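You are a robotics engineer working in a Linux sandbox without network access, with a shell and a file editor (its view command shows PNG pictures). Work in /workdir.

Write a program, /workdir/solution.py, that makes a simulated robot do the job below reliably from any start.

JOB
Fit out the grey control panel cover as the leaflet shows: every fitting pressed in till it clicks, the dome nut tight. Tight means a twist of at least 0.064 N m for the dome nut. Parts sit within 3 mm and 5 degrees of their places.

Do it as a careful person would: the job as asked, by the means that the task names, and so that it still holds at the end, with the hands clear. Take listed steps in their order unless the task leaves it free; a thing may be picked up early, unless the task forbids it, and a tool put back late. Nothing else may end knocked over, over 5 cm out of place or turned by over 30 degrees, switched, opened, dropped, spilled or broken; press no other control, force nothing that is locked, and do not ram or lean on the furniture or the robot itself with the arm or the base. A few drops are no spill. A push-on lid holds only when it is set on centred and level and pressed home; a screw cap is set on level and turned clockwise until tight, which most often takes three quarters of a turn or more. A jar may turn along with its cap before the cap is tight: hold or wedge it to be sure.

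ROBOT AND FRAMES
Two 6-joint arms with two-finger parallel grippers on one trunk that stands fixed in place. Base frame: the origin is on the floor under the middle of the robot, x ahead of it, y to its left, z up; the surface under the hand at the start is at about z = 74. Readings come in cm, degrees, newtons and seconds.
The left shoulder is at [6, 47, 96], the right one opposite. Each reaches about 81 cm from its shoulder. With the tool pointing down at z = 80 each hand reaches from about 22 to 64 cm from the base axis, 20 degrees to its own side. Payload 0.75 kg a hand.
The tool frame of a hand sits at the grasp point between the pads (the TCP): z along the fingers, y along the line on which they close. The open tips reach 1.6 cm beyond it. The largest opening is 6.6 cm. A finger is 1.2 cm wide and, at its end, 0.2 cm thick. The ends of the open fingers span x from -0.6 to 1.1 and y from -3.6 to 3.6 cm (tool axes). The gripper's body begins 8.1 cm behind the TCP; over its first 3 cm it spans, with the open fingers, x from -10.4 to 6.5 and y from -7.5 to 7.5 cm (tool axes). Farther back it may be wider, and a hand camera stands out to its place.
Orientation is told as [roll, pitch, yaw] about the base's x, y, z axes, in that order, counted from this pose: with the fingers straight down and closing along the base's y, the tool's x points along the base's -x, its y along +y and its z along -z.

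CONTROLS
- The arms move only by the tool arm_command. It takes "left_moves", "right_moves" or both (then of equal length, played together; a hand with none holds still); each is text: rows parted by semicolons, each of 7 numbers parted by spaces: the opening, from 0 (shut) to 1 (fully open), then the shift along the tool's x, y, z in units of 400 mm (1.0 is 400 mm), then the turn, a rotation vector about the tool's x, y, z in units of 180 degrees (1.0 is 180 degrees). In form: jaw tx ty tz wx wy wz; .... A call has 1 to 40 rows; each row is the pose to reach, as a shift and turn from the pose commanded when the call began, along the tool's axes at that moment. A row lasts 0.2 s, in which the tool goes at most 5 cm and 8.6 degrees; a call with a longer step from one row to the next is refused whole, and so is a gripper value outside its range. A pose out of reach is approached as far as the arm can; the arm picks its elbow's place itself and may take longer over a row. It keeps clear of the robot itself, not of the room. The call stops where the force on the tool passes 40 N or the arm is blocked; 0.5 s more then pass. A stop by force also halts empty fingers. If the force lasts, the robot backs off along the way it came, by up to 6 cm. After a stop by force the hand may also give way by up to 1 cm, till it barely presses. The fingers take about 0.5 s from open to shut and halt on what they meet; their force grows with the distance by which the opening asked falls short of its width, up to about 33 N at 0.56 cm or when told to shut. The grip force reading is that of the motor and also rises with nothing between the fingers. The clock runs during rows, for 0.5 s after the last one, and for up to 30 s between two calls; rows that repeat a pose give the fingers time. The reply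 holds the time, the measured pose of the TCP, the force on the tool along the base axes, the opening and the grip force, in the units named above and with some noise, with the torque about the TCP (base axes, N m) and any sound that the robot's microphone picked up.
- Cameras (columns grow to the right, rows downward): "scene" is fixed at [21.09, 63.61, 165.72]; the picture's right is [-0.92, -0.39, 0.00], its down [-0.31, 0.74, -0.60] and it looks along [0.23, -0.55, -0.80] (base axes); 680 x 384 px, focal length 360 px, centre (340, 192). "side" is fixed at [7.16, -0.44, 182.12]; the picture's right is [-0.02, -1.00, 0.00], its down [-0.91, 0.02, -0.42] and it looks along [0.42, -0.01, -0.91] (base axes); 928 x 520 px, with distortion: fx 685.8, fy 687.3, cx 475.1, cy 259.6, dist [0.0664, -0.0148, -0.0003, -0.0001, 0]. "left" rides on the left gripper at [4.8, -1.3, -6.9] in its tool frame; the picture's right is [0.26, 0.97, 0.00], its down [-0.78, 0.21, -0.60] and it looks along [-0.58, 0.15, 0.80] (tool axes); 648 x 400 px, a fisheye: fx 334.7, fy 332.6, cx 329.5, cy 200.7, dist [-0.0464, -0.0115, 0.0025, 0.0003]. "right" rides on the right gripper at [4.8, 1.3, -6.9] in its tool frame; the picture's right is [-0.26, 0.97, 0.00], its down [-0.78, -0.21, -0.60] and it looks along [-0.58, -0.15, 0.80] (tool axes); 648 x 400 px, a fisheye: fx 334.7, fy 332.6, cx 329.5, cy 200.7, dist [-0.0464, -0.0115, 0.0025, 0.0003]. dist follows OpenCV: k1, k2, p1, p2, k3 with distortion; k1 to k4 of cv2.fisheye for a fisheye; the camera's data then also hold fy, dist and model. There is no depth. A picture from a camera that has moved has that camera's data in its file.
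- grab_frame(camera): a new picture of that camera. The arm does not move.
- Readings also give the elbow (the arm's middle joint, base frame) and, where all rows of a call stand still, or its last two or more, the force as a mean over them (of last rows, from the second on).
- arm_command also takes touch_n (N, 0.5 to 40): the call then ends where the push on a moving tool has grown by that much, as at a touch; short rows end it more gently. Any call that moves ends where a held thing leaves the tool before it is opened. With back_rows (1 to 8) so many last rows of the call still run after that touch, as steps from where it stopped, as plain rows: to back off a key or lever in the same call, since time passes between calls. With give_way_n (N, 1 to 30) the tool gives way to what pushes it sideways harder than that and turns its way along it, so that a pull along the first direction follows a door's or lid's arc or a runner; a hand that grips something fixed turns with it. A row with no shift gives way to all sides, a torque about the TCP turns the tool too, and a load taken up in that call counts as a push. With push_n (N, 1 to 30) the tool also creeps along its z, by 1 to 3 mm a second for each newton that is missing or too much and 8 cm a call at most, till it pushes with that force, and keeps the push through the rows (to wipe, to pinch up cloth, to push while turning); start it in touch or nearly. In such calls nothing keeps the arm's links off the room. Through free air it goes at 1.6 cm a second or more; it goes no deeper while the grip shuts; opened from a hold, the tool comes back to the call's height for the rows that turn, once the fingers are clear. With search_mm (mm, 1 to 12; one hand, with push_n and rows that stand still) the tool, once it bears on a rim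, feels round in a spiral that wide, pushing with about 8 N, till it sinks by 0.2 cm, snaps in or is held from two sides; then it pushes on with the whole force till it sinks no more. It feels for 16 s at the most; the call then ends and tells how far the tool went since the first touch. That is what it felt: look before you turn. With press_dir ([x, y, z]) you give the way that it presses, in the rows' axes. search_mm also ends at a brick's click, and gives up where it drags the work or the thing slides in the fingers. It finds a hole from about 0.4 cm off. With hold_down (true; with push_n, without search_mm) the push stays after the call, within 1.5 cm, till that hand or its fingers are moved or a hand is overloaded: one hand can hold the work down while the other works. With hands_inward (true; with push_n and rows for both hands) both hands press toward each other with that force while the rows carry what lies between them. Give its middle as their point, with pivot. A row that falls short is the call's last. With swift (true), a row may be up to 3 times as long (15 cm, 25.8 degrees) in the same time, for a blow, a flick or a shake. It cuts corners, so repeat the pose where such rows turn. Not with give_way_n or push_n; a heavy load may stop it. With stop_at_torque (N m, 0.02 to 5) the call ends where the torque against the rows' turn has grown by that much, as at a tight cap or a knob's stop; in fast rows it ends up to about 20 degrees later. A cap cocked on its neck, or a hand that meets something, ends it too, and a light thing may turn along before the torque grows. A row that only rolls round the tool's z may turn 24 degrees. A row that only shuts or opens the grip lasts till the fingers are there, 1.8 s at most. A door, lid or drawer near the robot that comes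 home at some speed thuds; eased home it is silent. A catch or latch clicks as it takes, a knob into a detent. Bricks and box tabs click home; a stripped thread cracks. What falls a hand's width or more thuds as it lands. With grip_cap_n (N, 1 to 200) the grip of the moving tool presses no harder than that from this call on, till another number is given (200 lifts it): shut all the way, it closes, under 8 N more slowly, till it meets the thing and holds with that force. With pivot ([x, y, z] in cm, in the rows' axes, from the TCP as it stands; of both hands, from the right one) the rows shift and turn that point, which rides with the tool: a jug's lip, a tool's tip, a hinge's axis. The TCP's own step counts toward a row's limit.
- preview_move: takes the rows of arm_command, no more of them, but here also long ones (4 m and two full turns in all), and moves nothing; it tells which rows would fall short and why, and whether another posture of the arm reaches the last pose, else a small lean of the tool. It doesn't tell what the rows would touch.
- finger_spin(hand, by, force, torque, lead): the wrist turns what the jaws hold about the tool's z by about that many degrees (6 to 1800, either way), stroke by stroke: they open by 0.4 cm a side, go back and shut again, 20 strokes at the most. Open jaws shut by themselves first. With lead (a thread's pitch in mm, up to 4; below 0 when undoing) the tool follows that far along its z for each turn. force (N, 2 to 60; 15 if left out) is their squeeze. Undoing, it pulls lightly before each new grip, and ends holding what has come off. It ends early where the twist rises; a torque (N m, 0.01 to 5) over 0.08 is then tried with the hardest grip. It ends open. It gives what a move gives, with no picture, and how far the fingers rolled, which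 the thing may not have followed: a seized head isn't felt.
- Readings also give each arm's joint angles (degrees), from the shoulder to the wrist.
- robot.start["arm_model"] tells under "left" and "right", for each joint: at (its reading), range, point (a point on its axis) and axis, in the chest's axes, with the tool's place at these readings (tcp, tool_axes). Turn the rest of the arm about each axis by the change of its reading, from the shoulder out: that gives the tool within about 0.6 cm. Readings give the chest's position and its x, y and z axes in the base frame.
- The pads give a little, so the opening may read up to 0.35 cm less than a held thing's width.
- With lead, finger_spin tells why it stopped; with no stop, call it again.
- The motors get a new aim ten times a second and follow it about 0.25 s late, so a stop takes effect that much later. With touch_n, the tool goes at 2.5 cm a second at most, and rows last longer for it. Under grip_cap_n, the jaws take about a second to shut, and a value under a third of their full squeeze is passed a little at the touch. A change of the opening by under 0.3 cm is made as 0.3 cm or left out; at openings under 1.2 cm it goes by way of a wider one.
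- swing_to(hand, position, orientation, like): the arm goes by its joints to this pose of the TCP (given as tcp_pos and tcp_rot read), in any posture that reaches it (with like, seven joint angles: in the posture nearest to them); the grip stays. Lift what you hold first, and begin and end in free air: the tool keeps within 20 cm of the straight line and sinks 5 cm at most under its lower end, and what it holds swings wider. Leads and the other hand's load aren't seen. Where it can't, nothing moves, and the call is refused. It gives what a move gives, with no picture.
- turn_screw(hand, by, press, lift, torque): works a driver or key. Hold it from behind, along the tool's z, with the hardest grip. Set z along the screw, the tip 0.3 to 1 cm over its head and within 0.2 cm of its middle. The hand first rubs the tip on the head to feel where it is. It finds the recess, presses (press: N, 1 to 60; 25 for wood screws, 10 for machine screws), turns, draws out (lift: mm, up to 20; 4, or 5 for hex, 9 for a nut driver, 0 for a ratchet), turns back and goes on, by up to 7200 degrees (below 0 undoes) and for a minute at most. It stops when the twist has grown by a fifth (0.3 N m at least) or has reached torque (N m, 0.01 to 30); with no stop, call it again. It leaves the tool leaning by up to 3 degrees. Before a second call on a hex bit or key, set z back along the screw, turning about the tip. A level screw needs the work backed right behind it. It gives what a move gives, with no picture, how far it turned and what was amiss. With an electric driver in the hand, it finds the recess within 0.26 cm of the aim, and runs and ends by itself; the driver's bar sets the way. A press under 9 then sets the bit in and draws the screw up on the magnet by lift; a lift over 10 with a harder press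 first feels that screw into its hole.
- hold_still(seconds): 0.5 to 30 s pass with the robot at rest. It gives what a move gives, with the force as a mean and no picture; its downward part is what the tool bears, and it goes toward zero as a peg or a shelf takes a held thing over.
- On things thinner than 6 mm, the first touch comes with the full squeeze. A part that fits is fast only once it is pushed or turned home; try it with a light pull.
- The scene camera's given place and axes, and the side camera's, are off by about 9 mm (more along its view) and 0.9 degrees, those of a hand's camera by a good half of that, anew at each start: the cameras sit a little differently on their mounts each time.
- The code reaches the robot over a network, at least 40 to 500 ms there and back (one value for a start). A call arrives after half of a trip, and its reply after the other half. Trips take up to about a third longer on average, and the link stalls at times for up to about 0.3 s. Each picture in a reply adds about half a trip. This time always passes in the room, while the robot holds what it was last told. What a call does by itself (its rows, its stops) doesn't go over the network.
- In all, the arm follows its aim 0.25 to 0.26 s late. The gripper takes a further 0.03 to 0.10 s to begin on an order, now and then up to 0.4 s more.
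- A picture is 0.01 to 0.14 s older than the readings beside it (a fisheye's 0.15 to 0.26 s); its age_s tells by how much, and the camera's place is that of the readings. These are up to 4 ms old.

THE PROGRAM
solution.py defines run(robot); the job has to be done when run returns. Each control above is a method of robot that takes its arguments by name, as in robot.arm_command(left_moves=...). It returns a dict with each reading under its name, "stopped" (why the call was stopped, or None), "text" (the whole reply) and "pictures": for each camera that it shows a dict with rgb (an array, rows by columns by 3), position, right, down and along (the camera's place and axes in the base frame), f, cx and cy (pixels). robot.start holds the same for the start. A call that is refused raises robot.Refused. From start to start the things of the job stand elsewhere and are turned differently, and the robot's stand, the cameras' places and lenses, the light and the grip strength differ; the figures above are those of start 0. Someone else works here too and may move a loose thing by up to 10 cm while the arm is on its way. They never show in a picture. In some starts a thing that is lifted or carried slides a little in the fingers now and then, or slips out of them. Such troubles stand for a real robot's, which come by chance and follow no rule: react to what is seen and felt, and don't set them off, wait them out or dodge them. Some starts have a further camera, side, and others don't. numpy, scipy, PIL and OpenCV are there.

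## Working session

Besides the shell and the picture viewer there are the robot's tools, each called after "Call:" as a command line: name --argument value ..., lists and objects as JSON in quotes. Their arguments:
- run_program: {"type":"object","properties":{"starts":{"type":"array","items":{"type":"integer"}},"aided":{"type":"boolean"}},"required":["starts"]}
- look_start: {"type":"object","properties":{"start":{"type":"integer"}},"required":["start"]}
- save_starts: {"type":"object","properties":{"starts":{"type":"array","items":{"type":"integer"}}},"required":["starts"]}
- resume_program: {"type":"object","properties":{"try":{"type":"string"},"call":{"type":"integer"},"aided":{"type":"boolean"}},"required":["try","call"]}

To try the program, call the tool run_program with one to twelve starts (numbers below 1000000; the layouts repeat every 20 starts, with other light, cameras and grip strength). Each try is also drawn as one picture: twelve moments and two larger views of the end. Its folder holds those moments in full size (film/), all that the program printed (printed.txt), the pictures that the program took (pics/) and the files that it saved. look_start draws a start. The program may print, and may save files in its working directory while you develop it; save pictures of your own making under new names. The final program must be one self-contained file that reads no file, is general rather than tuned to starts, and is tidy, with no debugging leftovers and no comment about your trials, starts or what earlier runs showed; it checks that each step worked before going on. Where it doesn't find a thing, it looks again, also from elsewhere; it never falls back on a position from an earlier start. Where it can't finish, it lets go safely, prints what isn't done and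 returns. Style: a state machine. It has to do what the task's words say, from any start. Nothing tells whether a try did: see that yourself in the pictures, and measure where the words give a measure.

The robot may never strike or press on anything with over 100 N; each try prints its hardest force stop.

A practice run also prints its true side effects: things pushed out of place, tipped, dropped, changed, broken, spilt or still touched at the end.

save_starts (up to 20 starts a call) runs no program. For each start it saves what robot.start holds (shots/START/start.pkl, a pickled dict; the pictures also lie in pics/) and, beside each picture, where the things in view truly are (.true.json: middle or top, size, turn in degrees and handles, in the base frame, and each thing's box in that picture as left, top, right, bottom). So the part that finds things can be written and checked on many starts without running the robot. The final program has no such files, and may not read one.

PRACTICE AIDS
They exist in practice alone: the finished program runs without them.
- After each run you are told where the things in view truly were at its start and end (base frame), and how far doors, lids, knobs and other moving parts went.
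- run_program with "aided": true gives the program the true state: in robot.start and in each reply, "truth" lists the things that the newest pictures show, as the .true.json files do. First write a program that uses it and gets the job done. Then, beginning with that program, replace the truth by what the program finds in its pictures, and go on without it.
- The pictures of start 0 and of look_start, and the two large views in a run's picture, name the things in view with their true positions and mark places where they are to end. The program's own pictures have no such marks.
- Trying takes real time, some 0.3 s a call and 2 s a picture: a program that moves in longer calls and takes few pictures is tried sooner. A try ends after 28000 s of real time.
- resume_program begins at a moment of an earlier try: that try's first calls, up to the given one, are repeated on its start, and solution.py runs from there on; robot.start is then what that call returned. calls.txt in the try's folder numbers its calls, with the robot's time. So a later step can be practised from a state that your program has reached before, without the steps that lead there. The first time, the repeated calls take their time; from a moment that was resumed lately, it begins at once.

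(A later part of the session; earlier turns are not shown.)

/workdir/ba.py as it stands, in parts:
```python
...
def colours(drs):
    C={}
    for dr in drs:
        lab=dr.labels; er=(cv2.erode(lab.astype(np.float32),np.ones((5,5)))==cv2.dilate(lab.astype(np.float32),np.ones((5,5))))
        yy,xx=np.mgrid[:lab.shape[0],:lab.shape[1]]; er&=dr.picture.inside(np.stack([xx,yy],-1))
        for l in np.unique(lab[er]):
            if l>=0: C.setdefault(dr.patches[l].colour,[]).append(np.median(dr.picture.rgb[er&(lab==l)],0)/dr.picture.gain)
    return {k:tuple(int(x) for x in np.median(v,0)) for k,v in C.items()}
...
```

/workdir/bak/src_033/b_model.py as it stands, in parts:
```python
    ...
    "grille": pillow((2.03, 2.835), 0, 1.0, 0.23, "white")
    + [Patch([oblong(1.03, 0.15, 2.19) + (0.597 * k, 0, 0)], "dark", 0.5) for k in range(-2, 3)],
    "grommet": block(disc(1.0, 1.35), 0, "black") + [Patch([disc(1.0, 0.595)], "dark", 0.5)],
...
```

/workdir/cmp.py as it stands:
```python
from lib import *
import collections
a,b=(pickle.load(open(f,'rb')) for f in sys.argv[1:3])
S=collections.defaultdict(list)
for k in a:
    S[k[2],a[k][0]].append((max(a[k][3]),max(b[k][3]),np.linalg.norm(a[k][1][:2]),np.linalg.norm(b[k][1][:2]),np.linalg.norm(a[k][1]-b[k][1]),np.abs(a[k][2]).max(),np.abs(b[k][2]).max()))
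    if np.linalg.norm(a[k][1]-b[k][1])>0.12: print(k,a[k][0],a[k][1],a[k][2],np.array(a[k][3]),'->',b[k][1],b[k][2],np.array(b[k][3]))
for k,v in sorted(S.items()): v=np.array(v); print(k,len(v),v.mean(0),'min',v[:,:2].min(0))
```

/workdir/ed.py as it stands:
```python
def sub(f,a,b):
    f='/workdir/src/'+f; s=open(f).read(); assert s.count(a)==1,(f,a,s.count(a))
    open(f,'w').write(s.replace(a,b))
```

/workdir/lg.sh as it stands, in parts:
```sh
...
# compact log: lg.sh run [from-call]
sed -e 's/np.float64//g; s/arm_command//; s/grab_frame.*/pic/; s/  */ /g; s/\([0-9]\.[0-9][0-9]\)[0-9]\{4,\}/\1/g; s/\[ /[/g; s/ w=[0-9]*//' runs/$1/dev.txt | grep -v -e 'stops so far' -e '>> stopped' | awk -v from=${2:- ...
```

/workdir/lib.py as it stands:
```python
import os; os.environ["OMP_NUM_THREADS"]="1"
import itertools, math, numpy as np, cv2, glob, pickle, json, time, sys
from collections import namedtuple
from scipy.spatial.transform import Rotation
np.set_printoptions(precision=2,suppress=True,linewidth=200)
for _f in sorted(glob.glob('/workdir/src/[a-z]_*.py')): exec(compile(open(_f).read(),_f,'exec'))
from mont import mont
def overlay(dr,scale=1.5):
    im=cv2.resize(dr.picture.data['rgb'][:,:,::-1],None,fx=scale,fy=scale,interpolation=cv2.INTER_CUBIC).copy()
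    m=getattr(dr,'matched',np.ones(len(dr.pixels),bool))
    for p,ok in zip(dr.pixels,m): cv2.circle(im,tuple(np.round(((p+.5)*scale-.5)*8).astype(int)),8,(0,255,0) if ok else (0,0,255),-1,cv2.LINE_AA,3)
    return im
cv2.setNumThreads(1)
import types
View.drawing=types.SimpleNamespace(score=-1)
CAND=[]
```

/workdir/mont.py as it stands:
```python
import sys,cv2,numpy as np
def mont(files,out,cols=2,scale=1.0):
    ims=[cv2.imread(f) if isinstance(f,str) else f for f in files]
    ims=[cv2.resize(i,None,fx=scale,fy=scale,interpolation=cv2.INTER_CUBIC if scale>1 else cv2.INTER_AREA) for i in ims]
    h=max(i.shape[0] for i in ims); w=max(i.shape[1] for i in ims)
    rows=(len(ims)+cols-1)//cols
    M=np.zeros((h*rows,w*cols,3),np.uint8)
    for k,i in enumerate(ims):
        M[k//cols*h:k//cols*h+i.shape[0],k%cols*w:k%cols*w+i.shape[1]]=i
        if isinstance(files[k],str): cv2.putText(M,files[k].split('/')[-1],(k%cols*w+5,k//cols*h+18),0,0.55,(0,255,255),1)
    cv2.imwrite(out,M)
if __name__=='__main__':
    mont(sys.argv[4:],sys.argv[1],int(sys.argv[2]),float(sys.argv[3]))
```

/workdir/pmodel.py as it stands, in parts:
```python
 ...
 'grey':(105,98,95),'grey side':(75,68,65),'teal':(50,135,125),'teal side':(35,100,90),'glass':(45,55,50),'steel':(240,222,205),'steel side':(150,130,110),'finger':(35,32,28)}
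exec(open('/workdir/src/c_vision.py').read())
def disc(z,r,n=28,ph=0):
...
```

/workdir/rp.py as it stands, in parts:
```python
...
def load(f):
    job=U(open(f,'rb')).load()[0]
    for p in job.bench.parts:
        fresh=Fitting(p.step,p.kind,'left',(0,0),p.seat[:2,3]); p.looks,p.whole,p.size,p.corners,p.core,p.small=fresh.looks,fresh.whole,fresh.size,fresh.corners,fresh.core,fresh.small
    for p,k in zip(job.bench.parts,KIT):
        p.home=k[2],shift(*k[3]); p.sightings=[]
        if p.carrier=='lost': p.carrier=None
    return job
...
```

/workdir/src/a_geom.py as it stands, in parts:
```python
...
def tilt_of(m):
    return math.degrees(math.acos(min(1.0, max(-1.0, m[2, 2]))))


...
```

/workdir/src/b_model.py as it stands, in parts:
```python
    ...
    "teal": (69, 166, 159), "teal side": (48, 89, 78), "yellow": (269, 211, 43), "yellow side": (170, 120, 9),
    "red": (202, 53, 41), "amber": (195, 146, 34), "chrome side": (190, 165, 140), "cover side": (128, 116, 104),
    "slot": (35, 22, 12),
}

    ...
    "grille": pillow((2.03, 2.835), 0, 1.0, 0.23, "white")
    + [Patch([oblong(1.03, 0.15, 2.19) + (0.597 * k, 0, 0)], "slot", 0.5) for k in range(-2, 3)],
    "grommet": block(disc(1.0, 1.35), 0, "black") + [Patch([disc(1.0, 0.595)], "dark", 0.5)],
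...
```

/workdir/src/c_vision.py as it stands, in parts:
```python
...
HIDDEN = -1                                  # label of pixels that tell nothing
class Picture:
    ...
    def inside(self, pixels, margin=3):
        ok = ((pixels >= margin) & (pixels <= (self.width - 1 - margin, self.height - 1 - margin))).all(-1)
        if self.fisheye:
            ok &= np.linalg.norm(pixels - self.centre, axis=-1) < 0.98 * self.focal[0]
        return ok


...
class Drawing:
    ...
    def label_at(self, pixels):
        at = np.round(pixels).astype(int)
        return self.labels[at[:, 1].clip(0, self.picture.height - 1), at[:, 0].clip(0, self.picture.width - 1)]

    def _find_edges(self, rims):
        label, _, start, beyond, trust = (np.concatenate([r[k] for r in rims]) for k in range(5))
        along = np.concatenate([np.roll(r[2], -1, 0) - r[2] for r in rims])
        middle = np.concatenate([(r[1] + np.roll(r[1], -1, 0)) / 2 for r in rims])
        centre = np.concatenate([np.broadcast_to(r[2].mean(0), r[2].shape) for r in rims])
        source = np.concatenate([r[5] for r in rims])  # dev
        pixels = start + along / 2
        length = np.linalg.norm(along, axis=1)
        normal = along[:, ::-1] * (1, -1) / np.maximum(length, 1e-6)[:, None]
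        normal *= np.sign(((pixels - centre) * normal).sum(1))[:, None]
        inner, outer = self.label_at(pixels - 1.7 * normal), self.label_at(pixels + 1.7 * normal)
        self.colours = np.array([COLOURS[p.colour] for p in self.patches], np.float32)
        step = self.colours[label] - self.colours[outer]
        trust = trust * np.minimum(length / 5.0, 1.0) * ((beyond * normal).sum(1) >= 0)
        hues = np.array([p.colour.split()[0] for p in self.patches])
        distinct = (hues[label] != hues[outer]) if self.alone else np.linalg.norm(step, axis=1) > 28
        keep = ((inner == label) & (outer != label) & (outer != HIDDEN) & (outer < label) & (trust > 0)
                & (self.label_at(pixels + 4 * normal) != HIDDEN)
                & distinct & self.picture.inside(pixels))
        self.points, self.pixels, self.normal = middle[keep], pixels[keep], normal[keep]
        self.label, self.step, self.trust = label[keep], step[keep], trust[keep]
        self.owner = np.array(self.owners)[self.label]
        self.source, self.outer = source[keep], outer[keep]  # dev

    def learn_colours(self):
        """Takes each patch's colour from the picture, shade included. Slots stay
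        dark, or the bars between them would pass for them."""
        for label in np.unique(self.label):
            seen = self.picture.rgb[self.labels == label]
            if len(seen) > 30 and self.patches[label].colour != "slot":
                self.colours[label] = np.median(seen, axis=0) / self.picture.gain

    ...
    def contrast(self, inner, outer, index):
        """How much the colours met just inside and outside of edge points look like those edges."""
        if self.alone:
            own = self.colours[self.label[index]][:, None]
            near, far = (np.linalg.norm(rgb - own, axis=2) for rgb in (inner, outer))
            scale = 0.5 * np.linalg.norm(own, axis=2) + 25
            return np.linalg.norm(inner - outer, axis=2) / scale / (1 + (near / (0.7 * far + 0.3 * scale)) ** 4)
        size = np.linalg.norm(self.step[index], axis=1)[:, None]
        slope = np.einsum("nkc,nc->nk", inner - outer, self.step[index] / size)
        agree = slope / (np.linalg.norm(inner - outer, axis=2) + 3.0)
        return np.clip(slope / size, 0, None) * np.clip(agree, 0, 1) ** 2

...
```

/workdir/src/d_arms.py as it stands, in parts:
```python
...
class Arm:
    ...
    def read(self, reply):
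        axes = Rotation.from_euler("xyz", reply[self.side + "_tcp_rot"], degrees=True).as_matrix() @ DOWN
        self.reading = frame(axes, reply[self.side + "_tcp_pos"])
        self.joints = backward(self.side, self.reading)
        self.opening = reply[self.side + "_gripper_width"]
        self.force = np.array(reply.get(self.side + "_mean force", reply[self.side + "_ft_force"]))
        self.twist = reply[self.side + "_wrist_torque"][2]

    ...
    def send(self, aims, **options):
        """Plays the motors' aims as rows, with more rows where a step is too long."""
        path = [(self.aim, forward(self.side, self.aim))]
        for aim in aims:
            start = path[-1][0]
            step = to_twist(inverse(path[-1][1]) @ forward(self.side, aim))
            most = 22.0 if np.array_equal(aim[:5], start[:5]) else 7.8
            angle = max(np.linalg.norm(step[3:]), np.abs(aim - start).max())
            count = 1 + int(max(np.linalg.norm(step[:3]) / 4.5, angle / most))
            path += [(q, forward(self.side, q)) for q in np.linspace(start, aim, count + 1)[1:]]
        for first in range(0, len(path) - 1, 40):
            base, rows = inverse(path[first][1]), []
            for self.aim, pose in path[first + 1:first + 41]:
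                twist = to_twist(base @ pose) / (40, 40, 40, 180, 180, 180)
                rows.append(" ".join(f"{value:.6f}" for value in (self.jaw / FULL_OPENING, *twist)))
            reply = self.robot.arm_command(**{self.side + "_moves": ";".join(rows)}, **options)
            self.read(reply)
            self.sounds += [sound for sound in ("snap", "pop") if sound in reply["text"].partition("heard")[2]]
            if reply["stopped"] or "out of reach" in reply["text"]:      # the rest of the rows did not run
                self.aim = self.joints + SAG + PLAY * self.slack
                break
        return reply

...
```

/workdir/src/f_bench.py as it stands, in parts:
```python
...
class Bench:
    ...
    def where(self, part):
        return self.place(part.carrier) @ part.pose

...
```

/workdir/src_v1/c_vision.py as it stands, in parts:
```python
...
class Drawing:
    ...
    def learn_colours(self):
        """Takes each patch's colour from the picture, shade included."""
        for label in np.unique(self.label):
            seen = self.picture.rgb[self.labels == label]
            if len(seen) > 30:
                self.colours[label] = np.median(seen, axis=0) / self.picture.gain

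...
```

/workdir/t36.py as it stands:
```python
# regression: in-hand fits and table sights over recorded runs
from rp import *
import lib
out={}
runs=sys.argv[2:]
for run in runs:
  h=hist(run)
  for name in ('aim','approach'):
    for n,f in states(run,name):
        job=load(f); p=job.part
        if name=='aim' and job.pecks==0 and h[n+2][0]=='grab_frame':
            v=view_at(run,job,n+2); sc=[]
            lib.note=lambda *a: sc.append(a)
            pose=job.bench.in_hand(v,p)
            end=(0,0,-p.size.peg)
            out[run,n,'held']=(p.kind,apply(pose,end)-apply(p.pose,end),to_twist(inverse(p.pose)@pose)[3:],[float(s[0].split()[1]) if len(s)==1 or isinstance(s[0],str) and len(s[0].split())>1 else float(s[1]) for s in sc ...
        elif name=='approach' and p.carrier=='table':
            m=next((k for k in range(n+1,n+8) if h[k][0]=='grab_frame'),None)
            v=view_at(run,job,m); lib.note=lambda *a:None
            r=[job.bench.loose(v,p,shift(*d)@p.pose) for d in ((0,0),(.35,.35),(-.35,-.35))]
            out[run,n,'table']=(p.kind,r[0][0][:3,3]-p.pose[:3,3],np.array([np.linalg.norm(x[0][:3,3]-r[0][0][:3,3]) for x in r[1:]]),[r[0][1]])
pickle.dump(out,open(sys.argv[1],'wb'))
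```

```bash
cd /workdir && R=$(sed 's/029_start118//' runs.txt); echo $R > runs.txt; python3 t36.py old.pkl $R && python3 - <<'E'
from ed import sub
sub('b_model.py','''(0.597 * k, 0, 0)], "slot", 0.5)''','''(0.597 * k, 0, 0)], "dark", 0.5)''')
sub('b_model.py','''    "slot": (35, 22, 12),
''','')
sub('c_vision.py','''        """Takes each patch's colour from the picture, shade included. Slots stay
        dark, or the bars between them would pass for them."""
        for label in np.unique(self.label):''','''        """Takes each patch's colour from the picture, shade included."""
        for label in np.unique(self.own):''')
sub('c_vision.py','''            if len(seen) > 30 and self.patches[label].colour != "slot":''','''            if len(seen) > 30:''')
sub('c_vision.py','''        distinct = (hues[label] != hues[outer]) if self.alone else np.linalg.norm(step, axis=1) > 28
        keep = ((inner == label) & (outer != label) & (outer != HIDDEN) & (outer < label) & (trust > 0)
                & (self.label_at(pixels + 4 * normal) != HIDDEN)
                & distinct & self.picture.inside(pixels))
''','''        if self.alone:
            visible = (inner >= label) & (hues[inner] == hues[label]) & (hues[outer] != hues[label])
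        else:
            visible = (inner == label) & (np.linalg.norm(step, axis=1) > 28)
        keep = (visible & (outer < label) & (outer != HIDDEN) & (self.label_at(pixels + 4 * normal) != HIDDEN)
                & (trust > 0) & self.picture.inside(pixels))
        self.opening = np.isin(hues[label], ("dark", "board", "glass"))[keep]        # these may show anything
        self.own = np.where(self.opening, outer[keep], inner[keep])
''')
sub('c_vision.py','''            own = self.colours[self.label[index]][:, None]
            near, far = (np.linalg.norm(rgb - own, axis=2) for rgb in (inner, outer))
''','''            own = self.colours[self.own[index]][:, None]
            apart = np.linalg.norm(np.array([inner, outer]) - own, axis=3)
            near, far = np.where(self.opening[index, None], apart[::-1], apart)
''')
E
python3 t36.py new.pkl $R; python3 cmp.py old.pkl new.pkl
```

```text
('037_start200', 417, 'held') window [ 0.26 -0.06 -0.31] [-0.82  0.03  0.88] [0.7  0.85] -> [ 0.51 -0.    0.04] [0.28 0.99 0.66] [0.79 0.95]
('037_start200', 410, 'table') window [-0.12  0.05  0.  ] [0.44 0.  ] [0.66] -> [-0.2  -0.51  0.01] [0.01 0.  ] [0.68]
('037_start204', 519, 'held') window [-0.03  0.02 -0.09] [-1.19  0.02 -0.21] [0.58 0.4 ] -> [0.07 0.03 0.03] [-0.28  0.17 -0.37] [0.81]
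('037_start204', 513, 'table') window [0.11 0.48 0.  ] [0.49 0.76] [0.48] -> [ 0.07 -0.1  -0.01] [0. 0.] [0.62]
('037_start212', 57, 'held') rivet [ 0.08 -0.   -0.11] [-0.01 -0.96 -0.  ] [0.62 0.88] -> [ 0.    0.   -0.02] [-0.   -0.28  0.  ] [0.92]
('037_start212', 631, 'held') window [ 0.11  0.01 -0.07] [-1.01  0.06 -0.31] [0.76 0.7 ] -> [0.03 0.04 0.02] [-0.1   0.18 -0.63] [0.95]
('037_start218', 107, 'held') grille [-0.28  0.01 -0.04] [-0.11 -0.4   0.11] [0.96] -> [0.18 0.   0.06] [-0.07 -4.7   0.18] [0.56 0.58]
('037_start218', 273, 'held') grille [-0.27 -0.   -0.12] [-0.04 -0.76  0.02] [0.96] -> [0.16 0.   0.  ] [-0.07 -4.73  0.09] [0.49 0.52]
('037_start218', 682, 'held') window [ 0.04 -0.02  0.12] [ 8.26 -0.29 -0.32] [0.56 0.69] -> [-0.01 -0.05  0.26] [ 6.65 -0.66 -0.12] [0.44 0.6 ]
('037_start218', 344, 'table') grille [0.34 0.63 0.  ] [0.6  1.29] [-0.22] -> [ 0.63 -0.54 -0.  ] [0.06 0.07] [-0.15]
('028_start104', 515, 'held') window [ 0.46 -0.02  0.24] [-1.73  0.26  0.54] [0.6  0.78] -> [ 0.05 -0.01 -0.01] [-0.07  0.24  0.37] [0.81]
('028_start104', 508, 'table') window [0.01 0.59 0.  ] [0.45 0.68] [0.62] -> [ 0.01  0.12 -0.01] [0.01 0.  ] [0.84]
('028_start105', 328, 'held') gland [0.05 0.   0.29] [-0.05  1.6  -0.04] [0.76 0.93] -> [ 0.13 -0.01  0.1 ] [ 0.05  0.08 -0.04] [0.83]
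('028_start106', 382, 'held') window [ 0.27  0.12 -0.1 ] [-3.22 -0.11 -1.82] [0.81] -> [ 0.17  0.17 -0.05] [-0.79  0.05 -2.55] [0.93]
('028_start106', 375, 'table') window [ 0.45 -0.29 -0.  ] [0.63 0.02] [0.53] -> [-0.   -0.23 -0.01] [0.48 0.  ] [0.89]
('028_start108', 463, 'table') window [0.52 0.17 0.  ] [0.5  0.03] [0.44] -> [ 0.08  0.2  -0.01] [0. 0.] [0.73]
('028_start111', 155, 'held') grommet [ 0.05 -0.    0.03] [ 0.01 -0.28  0.  ] [0.73 0.77] -> [-0.08  0.    0.18] [0.05 1.38 0.01] [0.73 0.83]
('028_start111', 494, 'held') window [ 0.15  0.03 -0.05] [-1.36  0.03 -0.6 ] [0.93] -> [0.06 0.06 0.05] [-0.02  0.09 -1.  ] [0.96]
('028_start111', 520, 'held') window [ 0.11 -0.02 -0.1 ] [-2.02  0.12  0.11] [0.96] -> [0.02 0.02 0.02] [-0.5   0.13 -0.19] [0.83]
('028_start112', 506, 'held') window [ 0.22  0.04 -0.05] [-1.65  0.02 -0.78] [0.7  0.68] -> [0.47 0.11 0.27] [ 0.33  0.31 -1.59] [0.68 0.89]
('028_start112', 497, 'table') window [ 0.13  0.34 -0.  ] [0.43 0.43] [0.67] -> [ 0.13 -0.22 -0.01] [0.02 0.  ] [0.68]
('028_start113', 488, 'table') window [ 0.29  0.41 -0.  ] [0.   0.62] [0.44] -> [-0.17 -0.03 -0.  ] [0.53 0.13] [0.95]
('028_start114', 60, 'held') rivet [ 0.08  0.   -0.14] [ 0.02 -0.15 -0.  ] [0.56 0.86] -> [ 0.02 -0.   -0.01] [-0.   -0.02 -0.  ] [0.96]
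('028_start114', 484, 'table') window [ 0.58  0.53 -0.  ] [0.   0.91] [0.34] -> [ 0.13  0.06 -0.01] [0.01 0.01] [0.77]
('028_start115', 54, 'held') rivet [ 0.04  0.   -0.12] [ 0.02 -1.4  -0.  ] [0.52 0.77] -> [-0.05  0.   -0.02] [-0.01  0.06 -0.  ] [0.85]
('028_start115', 297, 'held') key [-0.13 -0.02 -0.08] [-3.8  -0.37 -0.67] [0.65 0.79] -> [-0.03 -0.01  0.04] [ 0.07 -0.06 -0.02] [0.82]
('028_start115', 488, 'held') window [ 0.13  0.02 -0.15] [-2.12  0.06 -0.28] [0.7  0.72] -> [0.4  0.06 0.12] [ 0.08  0.44 -0.67] [0.78 0.97]
('028_start115', 514, 'held') window [-0.03 -0.02 -0.02] [-0.67 -0.02  0.1 ] [0.74 0.69] -> [-0.12  0.01  0.08] [ 0.27  0.13 -0.1 ] [0.95]
('028_start115', 480, 'table') window [-0.14  0.18 -0.  ] [0.39 0.  ] [0.57] -> [-0.06 -0.39  0.  ] [0.02 0.02] [0.56]
('028_start116', 399, 'held') bezel [ 0.12  0.02 -0.06] [-0.2   1.18 -0.14] [0.68 0.72] -> [ 0.16 -0.01 -0.33] [ 0.68  0.92 -0.53] [0.59 0.69]
('028_start116', 476, 'table') window [-0.54 -0.22  0.  ] [0.5  0.01] [0.31] -> [-0.08 -0.21 -0.01] [0. 0.] [0.62]
('028_start119', 551, 'held') window [0.56 0.01 0.19] [-2.22  0.03 -0.16] [0.61 0.8 ] -> [ 0.14  0.02 -0.03] [-1.28  0.17 -0.19] [0.82]
('028_start119', 545, 'table') window [-0.1   0.32  0.  ] [0.46 0.6 ] [0.56] -> [-0.09 -0.27 -0.01] [0. 0.] [0.56]
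('held', 'bezel') 17 [0.8  0.85 0.07 0.07 0.04 0.59 0.53] min [0.61 0.65]
('held', 'collar') 15 [0.98 0.98 0.06 0.06 0.   0.48 0.49] min [0.96 0.96]
('held', 'gland') 15 [0.93 0.94 0.05 0.06 0.03 0.62 0.62] min [0.84 0.83]
('held', 'green lamp') 15 [0.88 0.88 0.06 0.06 0.   1.39 1.39] min [0.8 0.8]
('held', 'grille') 32 [0.95 0.87 0.07 0.07 0.07 0.79 1.23] min [0.81 0.52]
('held', 'grommet') 30 [0.77 0.79 0.06 0.06 0.02 1.22 1.35] min [0.58 0.62]
('held', 'key') 30 [0.87 0.87 0.04 0.04 0.03 0.38 0.25] min [0.73 0.79]
('held', 'nut') 15 [0.94 0.95 0.03 0.03 0.   0.19 0.18] min [0.9  0.89]
('held', 'red lamp') 15 [0.84 0.84 0.05 0.05 0.   1.25 1.25] min [0.71 0.71]
('held', 'rivet') 60 [0.89 0.94 0.03 0.03 0.02 0.27 0.36] min [0.72 0.84]
('held', 'stop button') 15 [0.86 0.86 0.09 0.09 0.   2.88 2.88] min [0.76 0.76]
('held', 'window') 21 [0.79 0.89 0.17 0.16 0.19 1.84 1.31] min [0.58 0.6 ]
('held', 'yellow lamp') 13 [0.85 0.85 0.06 0.06 0.   1.4  1.4 ] min [0.76 0.76]
('table', 'bezel') 4 [0.74 0.71 0.11 0.11 0.02 0.   0.  ] min [0.6  0.49]
('table', 'grille') 6 [0.64 0.64 0.4  0.41 0.22 0.22 0.16] min [-0.22 -0.15]
('table', 'key') 4 [0.65 0.67 0.16 0.17 0.01 0.24 0.14] min [-0.34 -0.34]
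('table', 'red lamp') 15 [0.8  0.8  0.17 0.17 0.   0.   0.  ] min [0.64 0.64]
('table', 'window') 15 [0.57 0.69 0.38 0.22 0.42 0.56 0.08] min [0.31 0.48]
```

```bash
cd /workdir && python3 - <<'E'
from ed import sub
sub('b_model.py','''(0.597 * k, 0, 0)], "dark", 0.5)''','''(0.597 * k, 0, 0)], "slot", 0.5)''')
sub('b_model.py','''"cover side": (128, 116, 104),
''','''"cover side": (128, 116, 104),
    "slot": (35, 22, 12),
''')
sub('c_vision.py','''        """Takes each patch's colour from the picture, shade included."""''','''        """Takes each patch's colour from the picture, shade included. Slots stay
        dark, or the bars between them would pass for them."""''')
sub('c_vision.py','''            if len(seen) > 30:''','''            if len(seen) > 30 and self.patches[label].colour != "slot":''')
E
python3 t36.py new.pkl $(cat runs.txt); python3 cmp.py old.pkl new.pkl | grep -e grille; head -30 t29.py; echo ----; head -40 t30.py; echo ---; head -40 t31.py
```

```text
('037_start218', 344, 'table') grille [0.34 0.63 0.  ] [0.6  1.29] [-0.22] -> [ 0.63 -0.54 -0.  ] [0.05 0.06] [-0.14]
('held', 'grille') 32 [0.95 0.89 0.07 0.08 0.04 0.79 0.95] min [0.81 0.78]
('table', 'grille') 6 [0.64 0.64 0.4  0.41 0.22 0.22 0.01] min [-0.22 -0.14]
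from rp import *
D=pickle.load(open('near_032.pkl','rb')); A=pickle.load(open('att.pkl','rb'))
def job(i):
    run,n,j,views,poses,lines,t=D[i]; part=j.part; pose=A[i]; out=[]; t0=time.time()
    for p in j.bench.parts:
        if p.carrier=='lost': p.carrier=None
    if part.round: pose[:3,:3]=turn(2,math.degrees(math.atan2(pose[1,2],pose[0,2])))@turn(1,tilt_of(pose))
    part.strayed=True; seat=j.bench.place('cover')@part.seat
    for step in range(4):
        j.bench.put(part,'table',pose)
        for gap in GAPS:
            plan,relay=plan_route(part,j.bench.arms,pose,seat,j.bench.room(part,gap))
            if plan.side: break
        if not plan.side: out.append('NONE'); break
        h0=hand_on(pose@plan.source,plan.grasp); h1=hand_on((seat if relay is None else relay)@plan.target,plan.grasp)
        out.append('%s c%.0f g%s lean %.0f>%.0f %s'%(plan.side[0],plan.cost,gap,180-tilt_of(h0),180-tilt_of(h1),'seat' if relay is None else 'T%.0f'%tilt_of(relay)))
        if relay is None: break
        pose=relay
    return '%d %s T%.0f %s | %s %.0fs'%(i,part.kind,tilt_of(A[i]),np.round(A[i][:3,3]),' | '.join(out),time.time()-t0)
if __name__=='__main__':
    import multiprocessing as mp
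    for r in mp.Pool(2).map(job,list(map(int,sys.argv[1:])) or range(len(D)),1): print(r)
----
# far-view candidates with truth
from rp import *
import lib
NAME={'rivet':'push rivet','grille':'vent grille','grommet':'rubber grommet','key':'push key','gland':'cable gland','bezel':'display bezel','collar':'stop collar'}
def job(a):
    run,n,f=a; h=hist(run); j=load(f); p=j.part; b=j.bench
    if p.carrier!='hand' or not(p.kind in NAME or 'lamp' in p.kind): return
    m=next((k for k in range(n+2,n+9) if h[k][0]=='grab_frame' and h[k][1]['camera']==j.arm.side),None)
    if m is None: return
    last=j.arm.pose@p.pose; v=view_at(run,j,m); p.carrier=None
    for c in (j.arm.side,'cover'): b.measure(v,c)
    lib.CAND.clear(); b.spot(v,p,last,25)
    name=NAME.get(p.kind,'lamp lens'); others=[b.where(o)[:3,3] for o in b.parts if o.kind.split()[-1]==p.kind.split()[-1] and o is not p and o.carrier]
    T=[x for x in h[m][2]['truth'] if x['name']==name and all(math.dist(x['centre'],o)>1.6 for o in others) and math.dist(x['centre'][:2],last[:2,3])<26]
    out=[]
    for pose,*ft in lib.CAND:
        c=apply(pose,(0,0,(p.size.height-p.size.peg)/2)); cam=v.camera[:3,3]
        err=min([np.linalg.norm(np.cross(np.array(t['centre'])-cam,(c-cam)/np.linalg.norm(c-cam))) for t in T],default=99)
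        out.append((err,*ft))
    return run,m,p.kind,[(t['centre'],t['tilt']) for t in T],np.array(out)
if __name__=='__main__':
    import multiprocessing as mp
    A=[(d[5:],n,f) for d in sorted(glob.glob('runs/03[23]_*')) for n,f in states(d[5:],'seek')]
    R=[r for r in mp.Pool(2).map(job,A,1) if r]; pickle.dump(R,open('far.pkl','wb')); print(len(R))
---
import pickle,numpy as np,itertools
np.set_printoptions(precision=2,suppress=True,linewidth=200)
R=pickle.load(open('far.pkl','rb'))
def ev(w,thr,show=False):
    ok=bad=none=0
    for run,m,kind,T,C in R:
        if not len(C): none+=1; continue
        e,s,l,h,d,t,hov=C.T
        M=s+w[0]*l+w[1]*(h-0.7)-w[2]*d-t/w[3]-w[4]*np.clip(np.abs(hov)-0.3,0,1.2)
        i=M.argmax(); r='none' if M[i]<thr else 'ok' if e[i]<1.3 else 'bad'
        ok+=r=='ok'; bad+=r=='bad'; none+=r=='none'
        if show and r!='ok':
            tr=np.flatnonzero(e<1.3); k=tr[M[tr].argmax()] if len(tr) else None
            print(r,run[2:],m,kind,T[:1],'best %.2f'%M[i],C[i,1:6],'true',None if k is None else ('%.2f'%M[k],C[k,1:6]))
    return ok,bad,none
print(ev((0.5,0,0.008,1200,0),0.65))
res=[(ev(w,thr),w,thr) for w in itertools.product((0.3,0.5,0.8),(0,0.2,0.4,0.7),(0.004,0.008),(1200,4000),(0,0.1)) for thr in (0.5,0.6,0.7)]
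res.sort(key=lambda r:-(r[0][0]-0.3*r[0][1]))
for r in res[:8]: print(r)
ev(res[0][1],res[0][2],True)
```

```bash
cd /workdir && cat t27.py; sed -e 's/lib.CAND.clear(); b.spot(v,p,last,25)/r=b.spot(v,p,last,25); lib.CAND[:]=[] if r is None else [(r,)]/' -e "s/pickle.dump(R,open('far.pkl','wb')); print(len(R))/print(len(R),'ok',sum(len(r[4])>0 and r[4][0,0]<1.3 for r in R),'bad',[(r[0],r[1],r[2]) for r in R if len(r[4]) and r[4][0,0]>=1.3],'none',[(r[0],r[1],r[2]) for r in R if not len(r[4])])/" t30.py > t37.py; time python3 t37.py
```

```text
from rp import *
import lib
D=pickle.load(open('near_032.pkl','rb'))
def job(i):
    run,n,j,views,poses,lines,t=D[i]; part=j.part; log=[]
    lib.note=lambda *a: log.append(' '.join(map(str,a)))
    for p,k in zip(j.bench.parts,KIT):
        f=Fitting(*k); p.home,p.corners,p.core,p.small,p.whole=f.home,f.corners,f.core,f.small,f.whole
        p.sightings=[]
        if p.carrier=='lost': p.carrier=None
    for v in views: v.picture.rgb=v.picture.data['rgb'].astype(np.float32)
    t0=time.time(); pose,score=j.bench.attitude(views,part,poses)
    v=views[1]; q=v.picture.project(apply(inverse(v.camera),crossing(lines))); im=crop(overlay(v.drawing,1.5),*(q*1.5),150,150,1) if part.small else cv2.resize(crop(overlay(v.drawing,1.5),*(q*1.5),300,300,1),(150,150))
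    cv2.putText(im,str(i),(2,12),0,0.45,(255,255,255))
    c=apply(pose,(0,0,(part.size.height-part.size.peg)/2))
    plan=None
    j.bench.put(part,'table',pose); part.strayed=tilt_of(pose)>6 or math.dist(pose[:3,3],(j.bench.place(part.home[0])@part.home[1])[:3,3])>0.7
    for gap in GAPS[:1] if os.environ.get('NP') else GAPS:
        plan,relay=(Plan(0,'-',0,0,0),0) if os.environ.get('NP') else plan_route(part,j.bench.arms,pose,j.bench.place('cover')@part.seat,j.bench.room(part,gap))
        if plan.side: break
    return '%d %s T%s %s| %.0f %s | %s | %s %.0f gap %s %.0fs'%(i,part.kind,t and t['tilt'],t and np.round(c-t['centre'],1),tilt_of(pose),np.round(pose[:3,3],1),log[0][10:42],plan.side,plan.cost,gap,time.time()-t0),im,pose
if __name__=='__main__':
    import multiprocessing as mp
    sel=list(map(int,sys.argv[1:])) or range(len(D))
    R=[r for r in mp.Pool(2).map(job,sel,1) if r]
    for r in R: print(r[0])
    pickle.dump({i:r[2] for i,r in zip(sel,R)},open('att.pkl','wb'))
    grid([r[1] for r in R],12)
133 ok 124 bad [('032_start104', 195, 'grille'), ('032_start104', 649, 'red lamp'), ('032_start126', 897, 'bezel'), ('032_start132', 471, 'key'), ('032_start132', 575, 'key')] none [('032_start121', 324, 'green lamp'), ('032_start132', 361, 'green lamp'), ('033_start131', 144, 'rivet'), ('033_start131', 778, 'gland')]
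real	6m24.394s
user	12m19.112s
sys	0m15.763s
```

```bash
cd /workdir && cp att.pkl att_old.pkl && time NP=1 python3 t27.py > o1.txt; python3 - <<'E'
from lib import *
D=pickle.load(open('near_032.pkl','rb')) if False else None
a,b=pickle.load(open('att_old.pkl','rb')),pickle.load(open('att.pkl','rb'))
L=open('o1.txt').read().splitlines(); print(len(L),len(a))
for i in b:
    if i in a and abs(tilt_of(a[i])-tilt_of(b[i]))>12: print('old %.0f'%tilt_of(a[i]),L[i][:110])
E
```

```text
81 81
old 86 0 rivet T92 [ 0.1 -0.6  0.8]| 120 [58.9 26.1 75.5] | 120:0.78(0.0) 85:0.77(0.0) 58:0. | - 0 gap 1.4 5s
old 31 18 rivet TNone None| 152 [52.4 18.9 79.8] | 152:0.20(0.0) 54:0.13(-0.1) 120: | - 0 gap 1.4 5s
old 29 26 grille T0 [-0.7  0.3  0.2]| 3 [58.4 15.5 80.4] | 3:0.86(0.1) 2:0.71(0.1) 9:0.66(- | - 0 gap 1.4 6s
old 26 32 gland T31 [-0.8  0.2  0.5]| 61 [47.7 13.7 80.5] | 61:0.58(-0.3) 119:0.58(-0.3) 51: | - 0 gap 1.4 13s
old 51 33 gland T33 [-0.9  0.1  0.6]| 124 [47.  13.9 81. ] | 124:0.63(-0.0) 2:0.58(0.0) 125:0 | - 0 gap 1.4 13s
old 120 35 gland T90 [-0.6  0.1  0. ]| 89 [33.5  0.7 75.3] | 89:0.63(0.3) 88:0.58(-0.1) 119:0 | - 0 gap 1.4 10s
old 1 37 bezel T1 [-0.6  0.2  0.5]| 13 [61.  29.7 75.6] | 13:0.64(-0.2) 1:0.75(-1.0) 1:0.7 | - 0 gap 1.4 3s
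old 27 73 key T118 [-0.6  0.3  0.4]| 53 [52.5 32.3 77.7] | 53:0.26(0.0) 57:0.25(-0.1) 92:0. | - 0 gap 1.4 25s
old 24 75 key T135 [-0.5 -0.   0.1]| 56 [30.9 -5.6 75.6] | 56:0.59(-0.0) 25:0.62(-0.7) 80:0 | - 0 gap 1.4 23s
old 124 78 nut TNone None| 25 [51.5 26.9 74.6] | 25:0.73(0.0) 32:0.71(-0.0) 89:0. | - 0 gap 1.4 6s
real	5m29.744s
user	10m5.244s
sys	0m44.247s
```

```bash
cd /workdir && awk '/PLAN nut/{f=1} /PLAN stop/{if(f)exit} f' runs/037_start212/dev.txt | sed -e 's/np.float64//g; s/arm_command//; s/grab_frame.*/pic/; s/  */ /g; s/\([0-9]\.[0-9][0-9]\)[0-9]\{4,\}/\1/g; s/\[ /[/g; s/ w=[0-9]*//' | grep -v -e '== ' -e 'rows [123] ' | cut -c1-150 | head -90
```

```text
 PLAN nut left 0.1 Grasp(heading=(157.5), lean=0, tip=array([-0.26, 0.11, 0.3 ]), width=2.5, cost=0.0) 1.4
#402 t=826.4 l rows 26 p[49.7, 44.6, 80.81] F[1.31, 0.34, 4.04] w3.96 g0
 >> stops so far: 2, the hardest at 41 N
 >> stops so far: 2, the hardest at 41 N
#404 t=827.3 pic
 left 0.86 surprise 1.2
 part 0.75 off [-0.08 0. 0.01 0.03 0.02 -0.06]
 miss [0.06 -0.05 -0.15 -0.96 0.04 0.29]
#405 t=829.3 l rows 4 p[49.59, 44.48, 78.16] F[3.1, 0.6, 4.8] w3.96 g0
 >> stops so far: 2, the hardest at 41 N
 down [-0.01 -0.07 -0.02]
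 >> stops so far: 2, the hardest at 41 N
 opening 2.44 for 2.5
 slip [-0.14 0.15 -0.21 -0.06 -0.03 -0.02]
#407 t=837.0 l rows 23 p[48.19, 13.3, 84.39] F[2.47, -2.49, 4.37] w2.44 g8
 >> stops so far: 2, the hardest at 41 N
 >> stops so far: 2, the hardest at 41 N
#409 t=837.9 pic
 held 0.92 [-0.03 0. 0.02 -0.03 -0.21 0.01]
 cover 0.86 surprise 1.3
 vs survey [0.05 -0.07 -0. 0.11 -0.05 0.22] change [-0.04 0.09 -0.02]
 >> stops so far: 2, the hardest at 41 N
#411 t=843.6 l rows 14 p[48.02, 13.43, 82.3] F[3.0, -1.9, 8.9] w2.44 g8
 >> stops so far: 2, the hardest at 41 N
 peck [0. 0.] landed [0.02 0.06 -0.01 0.04 0.09 -0.23] depth 0.41 Fz 9
#412 t=845.3 l rows 5 p[48.02, 13.44, 82.3] F[-10.8, 8.1, 5.1] w2.44 g9
 >> stops so far: 2, the hardest at 41 N
 landed [0.02 0.07 -0.01 0.04 0.09 -0.13] [-10.8 8.1 5.1]
 >> stops so far: 2, the hardest at 41 N
 >> stops so far: 2, the hardest at 41 N
 >> stops so far: 2, the hardest at 41 N
#416 t=851.5 l rows 8 p[48.12, 13.28, 83.73] F[14.2, -12.5, -3.0] w3.86 g0
 >> stops so far: 2, the hardest at 41 N
#417 t=853.3 l rows 5 p[48.13, 13.17, 82.64] F[3.0, -2.0, 5.2] w3.86 g0
 >> stops so far: 2, the hardest at 41 N
 >> stops so far: 2, the hardest at 41 N
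 regrip [0.03 -0.07 0.03] [-0.08 0.05 -0.21] 2.48 []
 >> stops so far: 2, the hardest at 41 N
 >> stops so far: 2, the hardest at 41 N
 >> stops so far: 2, the hardest at 41 N
#422 t=870.0 {'stop_at_torque': 0.13} l rows 29 p[48.15, 13.36, 82.25] F[6.4, -4.0, 14.1] w2.41 g31
 >> stops so far: 2, the hardest at 41 N
 turned 289 [0.06 0.11 1.67] Fz 14 T 0.13 lag 0.4 2.41 [] False
 >> stops so far: 2, the hardest at 41 N
 >> stops so far: 2, the hardest at 41 N
#425 t=874.1 l rows 4 p[48.13, 13.39, 83.21] F[-0.4, -0.7, -7.4] w3.80 g0
 >> stops so far: 2, the hardest at 41 N
#426 t=878.1 l rows 16 p[48.3, 13.24, 83.77] F[0.3, -0.1, -4.1] w3.80 g0
 >> stops so far: 2, the hardest at 41 N
#427 t=880.1 l rows 6 p[48.14, 13.37, 82.7] F[4.1, -2.3, 3.7] w3.80 g0
 >> stops so far: 2, the hardest at 41 N
 >> stops so far: 2, the hardest at 41 N
 regrip [0.05 0.13 0.09] [-0.1 -0.06 -0.09] 2.48 []
 >> stops so far: 2, the hardest at 41 N
 >> stops so far: 2, the hardest at 41 N
 >> stops so far: 2, the hardest at 41 N
#432 t=897.4 {'stop_at_torque': 0.13} l rows 32 p[48.04, 13.42, 82.36] F[11.7, -8.4, 14.3] w2.41 g30
 >> heard: pop
 >> stops so far: 2, the hardest at 41 N
 turned 604 [-0.06 0.17 1.78] Fz 14 T 0.10 lag 0.8 2.41 ['pop'] False
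 >> stops so far: 2, the hardest at 41 N
#434 t=901.4 l rows 10 p[48.03, 13.57, 82.41] F[3.7, -2.6, 8.1] w2.41 g31
 >> stops so far: 2, the hardest at 41 N
 >> stops so far: 2, the hardest at 41 N
 >> heard: snap
 >> stops so far: 2, the hardest at 41 N
#437 t=905.7 l rows 5 p[48.01, 13.63, 81.72] F[1.0, -1.3, 3.5] w2.81 g0
 >> stops so far: 2, the hardest at 41 N
 on gland 0.97 [1. -1.3 3.5] 2.81
 RESULT gland again True 533
 >> stops so far: 2, the hardest at 41 N
 >> stops so far: 2, the hardest at 41 N
 >> stops so far: 2, the hardest at 41 N
#441 t=911.0 l rows 4 p[48.17, 13.49, 83.15] F[0.3, 0.4, -7.1] w3.80 g0
 >> stops so far: 2, the hardest at 41 N
#442 t=914.2 l rows 12 p[48.21, 13.48, 83.39] F[-2.3, 1.7, -5.0] w3.80 g0
 >> stops so far: 2, the hardest at 41 N
#443 t=915.9 l rows 5 p[48.14, 13.24, 82.78] F[6.0, -4.3, 2.3] w3.80 g0
 >> stops so far: 2, the hardest at 41 N
 >> stops so far: 2, the hardest at 41 N
 regrip [0.04 0. 0.17] [-0.12 0.04 -0.26] 2.48 ['pop', 'snap']
 >> stops so far: 2, the hardest at 41 N
 >> stops so far: 2, the hardest at 41 N
 >> stops so far: 2, the hardest at 41 N
#448 t=933.3 {'stop_at_torque': 0.13} l rows 30 p[48.07, 13.42, 82.34] F[8.0, -5.3, 13.7] w2.41 g31
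 >> heard: pop
 >> stops so far: 2, the hardest at 41 N
 turned 829 [-0.02 0.17 1.76] Fz 14 T 0.09 lag 0.3 2.41 ['pop', 'snap', 'pop'] False
 >> stops so far: 2, the hardest at 41 N
#450 t=937.2 l rows 10 p[48.08, 13.59, 82.35] F[8.3, -4.9, 7.5] w2.41 g31
```

```bash
cd /workdir && for r in 212 200 204 218; do echo $r; grep -e '^ *turned' -e 'gland again' -e '^ *regrip' -e 'tight' -e 'RESULT nut' runs/037_start$r/dev.txt | sed -e "s/\[\('[a-z]*',\? \?\)*\]//; s/  */ /g; s/\[ /[/g; s/RESULT gland again/GA/; s/regrip.*\] /rg /" | cut -c1-70 | tr '\n' '|'; echo; done; grep -n -A22 'def screw' src/g_job.py
```

```text
212
 rg 2.48 | turned 289 [0.06 0.11 1.67] Fz 14 T 0.13 lag 0.4 2.41 False| rg 2.48 | turned 604 [-0.06 0.17 1.78] Fz 14 T 0.10 lag 0.8 2.41 False| GA True 533| rg 2.48 | turned 829 [-0.02 0.17 1.76] Fz 14 T 0.09 lag 0.3 2.41 False| GA True 758| rg 2.44 | GA False 801| rg 2.18 | GA False 848| rg 2.48 | GA True 915| rg 2.48 | turned 1020 [-0.45 0.22 1.99] Fz 19 T 0.05 lag 0.4 2.41 False| turned 1057 [-0.38 0.53 1.92] Fz 16 T 0.11 lag 0.8 2.41 False| turned 1095 [-0.13 0.75 1.87] Fz 14 T 0.06 lag -0.0 2.41 False| turned 1132 [0.15 0.71 1.81] Fz 11 T 0.13 lag 0.7 2.41 False| GA True 1054| rg 2.48 | turned 1091 [-0.31 -0.1 2.06] Fz 18 T 0.13 lag 0.7 2.41 False| turned 1129 [-0.45 0.11 2.02] Fz 15 T 0.10 lag 0.3 2.41 False| turned 1166 [-0.5 0.36 1.94] Fz 16 T 0.14 lag 0.3 2.41 False| GA True 1097| rg 2.48 | turned 1135 [-0.18 0.11 1.9 ] Fz 15 T 0.07 lag 0.6 2.41 False| turned 1172 [-0.21 0.16 1.89] Fz 16 T 0.07 lag 0.5 2.41 False| turned 1193 [-0.23 0.21 1.89] Fz 4 T -0.07 lag 0.0 2.41 True| == tighten| turned 1201 [-0.2 0.24 1.85] Fz 4 T 0.00 lag 0.0 2.41 True| == tighten| RESULT nut True 1203 |
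200
 rg 2.46 | turned 318 [0.26 -0.05 1.64] Fz 11 T 0.00 lag 0.7 2.4 False| GA True 252| rg 2.46 | turned 544 [-0.17 0.08 1.48] Fz 13 T 0.01 lag 0.4 2.4 False| GA True 476| rg 2.46 | turned 769 [-0.17 0.06 1.45] Fz 11 T 0.04 lag 0.6 2.4 False| GA True 701| rg 2.46 | turned 993 [-0.14 0.09 1.67] Fz 11 T 0.03 lag 0.7 2.4 False| rg 2.46 | turned 1020 [-0.14 -0.02 1.87] Fz 14 T -0.07 lag 0.1 2.4 False| turned 1057 [-0.22 -0.03 1.81] Fz 13 T -0.03 lag 0.6 2.4 False| turned 1078 [-0.25 -0.02 1.78] Fz 2 T 0.00 lag 0.0 2.4 True| == tighten| RESULT nut True 1080 |
204
 rg 2.47 | turned 300 [0.25 0.1 1.88] Fz 12 T 0.02 lag 0.5 2.39 False| GA True 238| rg 2.51 | turned 525 [-0.27 0.17 1.45] Fz 14 T 0.04 lag 0.3 2.41 False| rg 2.49 | turned 840 [-0.22 0.15 1.5 ] Fz 12 T -0.01 lag 0.4 2.39 False| rg 2.45 | turned 1020 [-0.26 0.26 1.69] Fz 17 T 0.10 lag 0.3 2.39 False| turned 1057 [-0.18 0.28 1.67] Fz 16 T 0.03 lag 0.6 2.39 False| turned 1081 [-0.14 0.26 1.65] Fz -3 T 0.02 lag 0.0 2.39 True| == tighten| RESULT nut True 1083 |
218
 rg 2.45 | turned 310 [-0.06 0.15 1.48] Fz 14 T 0.12 lag 0.4 2.4 False| GA True 243| rg 2.45 | turned 534 [-0.22 0.27 1.62] Fz 15 T 0.08 lag 0.7 2.4 False| GA True 468| rg 2.45 | turned 759 [0.08 0.1 1.82] Fz 13 T 0.07 lag 0.5 2.4 False| rg 2.45 | turned 1020 [-0.1 0.16 1.65] Fz 17 T 0.09 lag 0.4 2.4 False| GA True 1007| rg 2.48 | turned 1020 [-0.07 0.19 1.91] Fz 16 T 0.09 lag 0.2 2.4 False| turned 1057 [-0.08 0.21 1.86] Fz 12 T 0.06 lag 0.3 2.4 False| turned 1084 [-0.05 0.2 1.84] Fz 2 T -0.05 lag 0.0 2.4 True| == tighten| RESULT nut True 1085 |
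528:    def screw(self):
529-        """Turns the nut clockwise, slowly when it is nearly home. Bearing down on it keeps the gland in."""
530-        arm, start = self.arm, self.arm.joints[5]
531-        if self.popped():
532-            return self.press_gland
533-        if self.turned > 2 * NUT_RUN:
534-            return self.give_up
535-        if start > ROLL_RANGE - 20:
536-            return self.regrip
537-        arm.lean(18.0)
538-        step = 10.0 if self.turned < NUT_RUN - 10 else 1.0
539-        angle = min(ROLL_RANGE - start, 38 * step, NUT_RUN - self.turned if step > 5 else math.inf)
540-        reply = arm.send([arm.aim + ROLL * a for a in np.linspace(0, angle, 2 + int(angle / step))[1:]], stop_at_torque=0.1 if step < 5 else 0.13)
541-        self.turned += arm.joints[5] - start
542-        note("turned %.0f" % self.turned, (arm.pose - self.seat)[:3, 3], "Fz %.0f" % arm.force[2], "T %.2f" % arm.twist, "lag %.1f" % (arm.aim[5] - arm.joints[5]), arm.opening, arm.sounds, bool(reply["stopped"]))  # dev
543-        return self.tighten if reply["stopped"] or arm.twist > 0.15 else self.screw
544-
545-    def tighten(self):
546-        """Turns on in small steps until the wrist feels well over the twist that is asked for."""
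547-        arm, start, felt = self.arm, self.arm.joints[5], 0
548-        arm.lean(12.0)
549-        while felt < 2 and arm.aim[5] < start + 8:
550-            arm.send([arm.aim + ROLL * (0.0 if felt else 0.8)] * 3)
```

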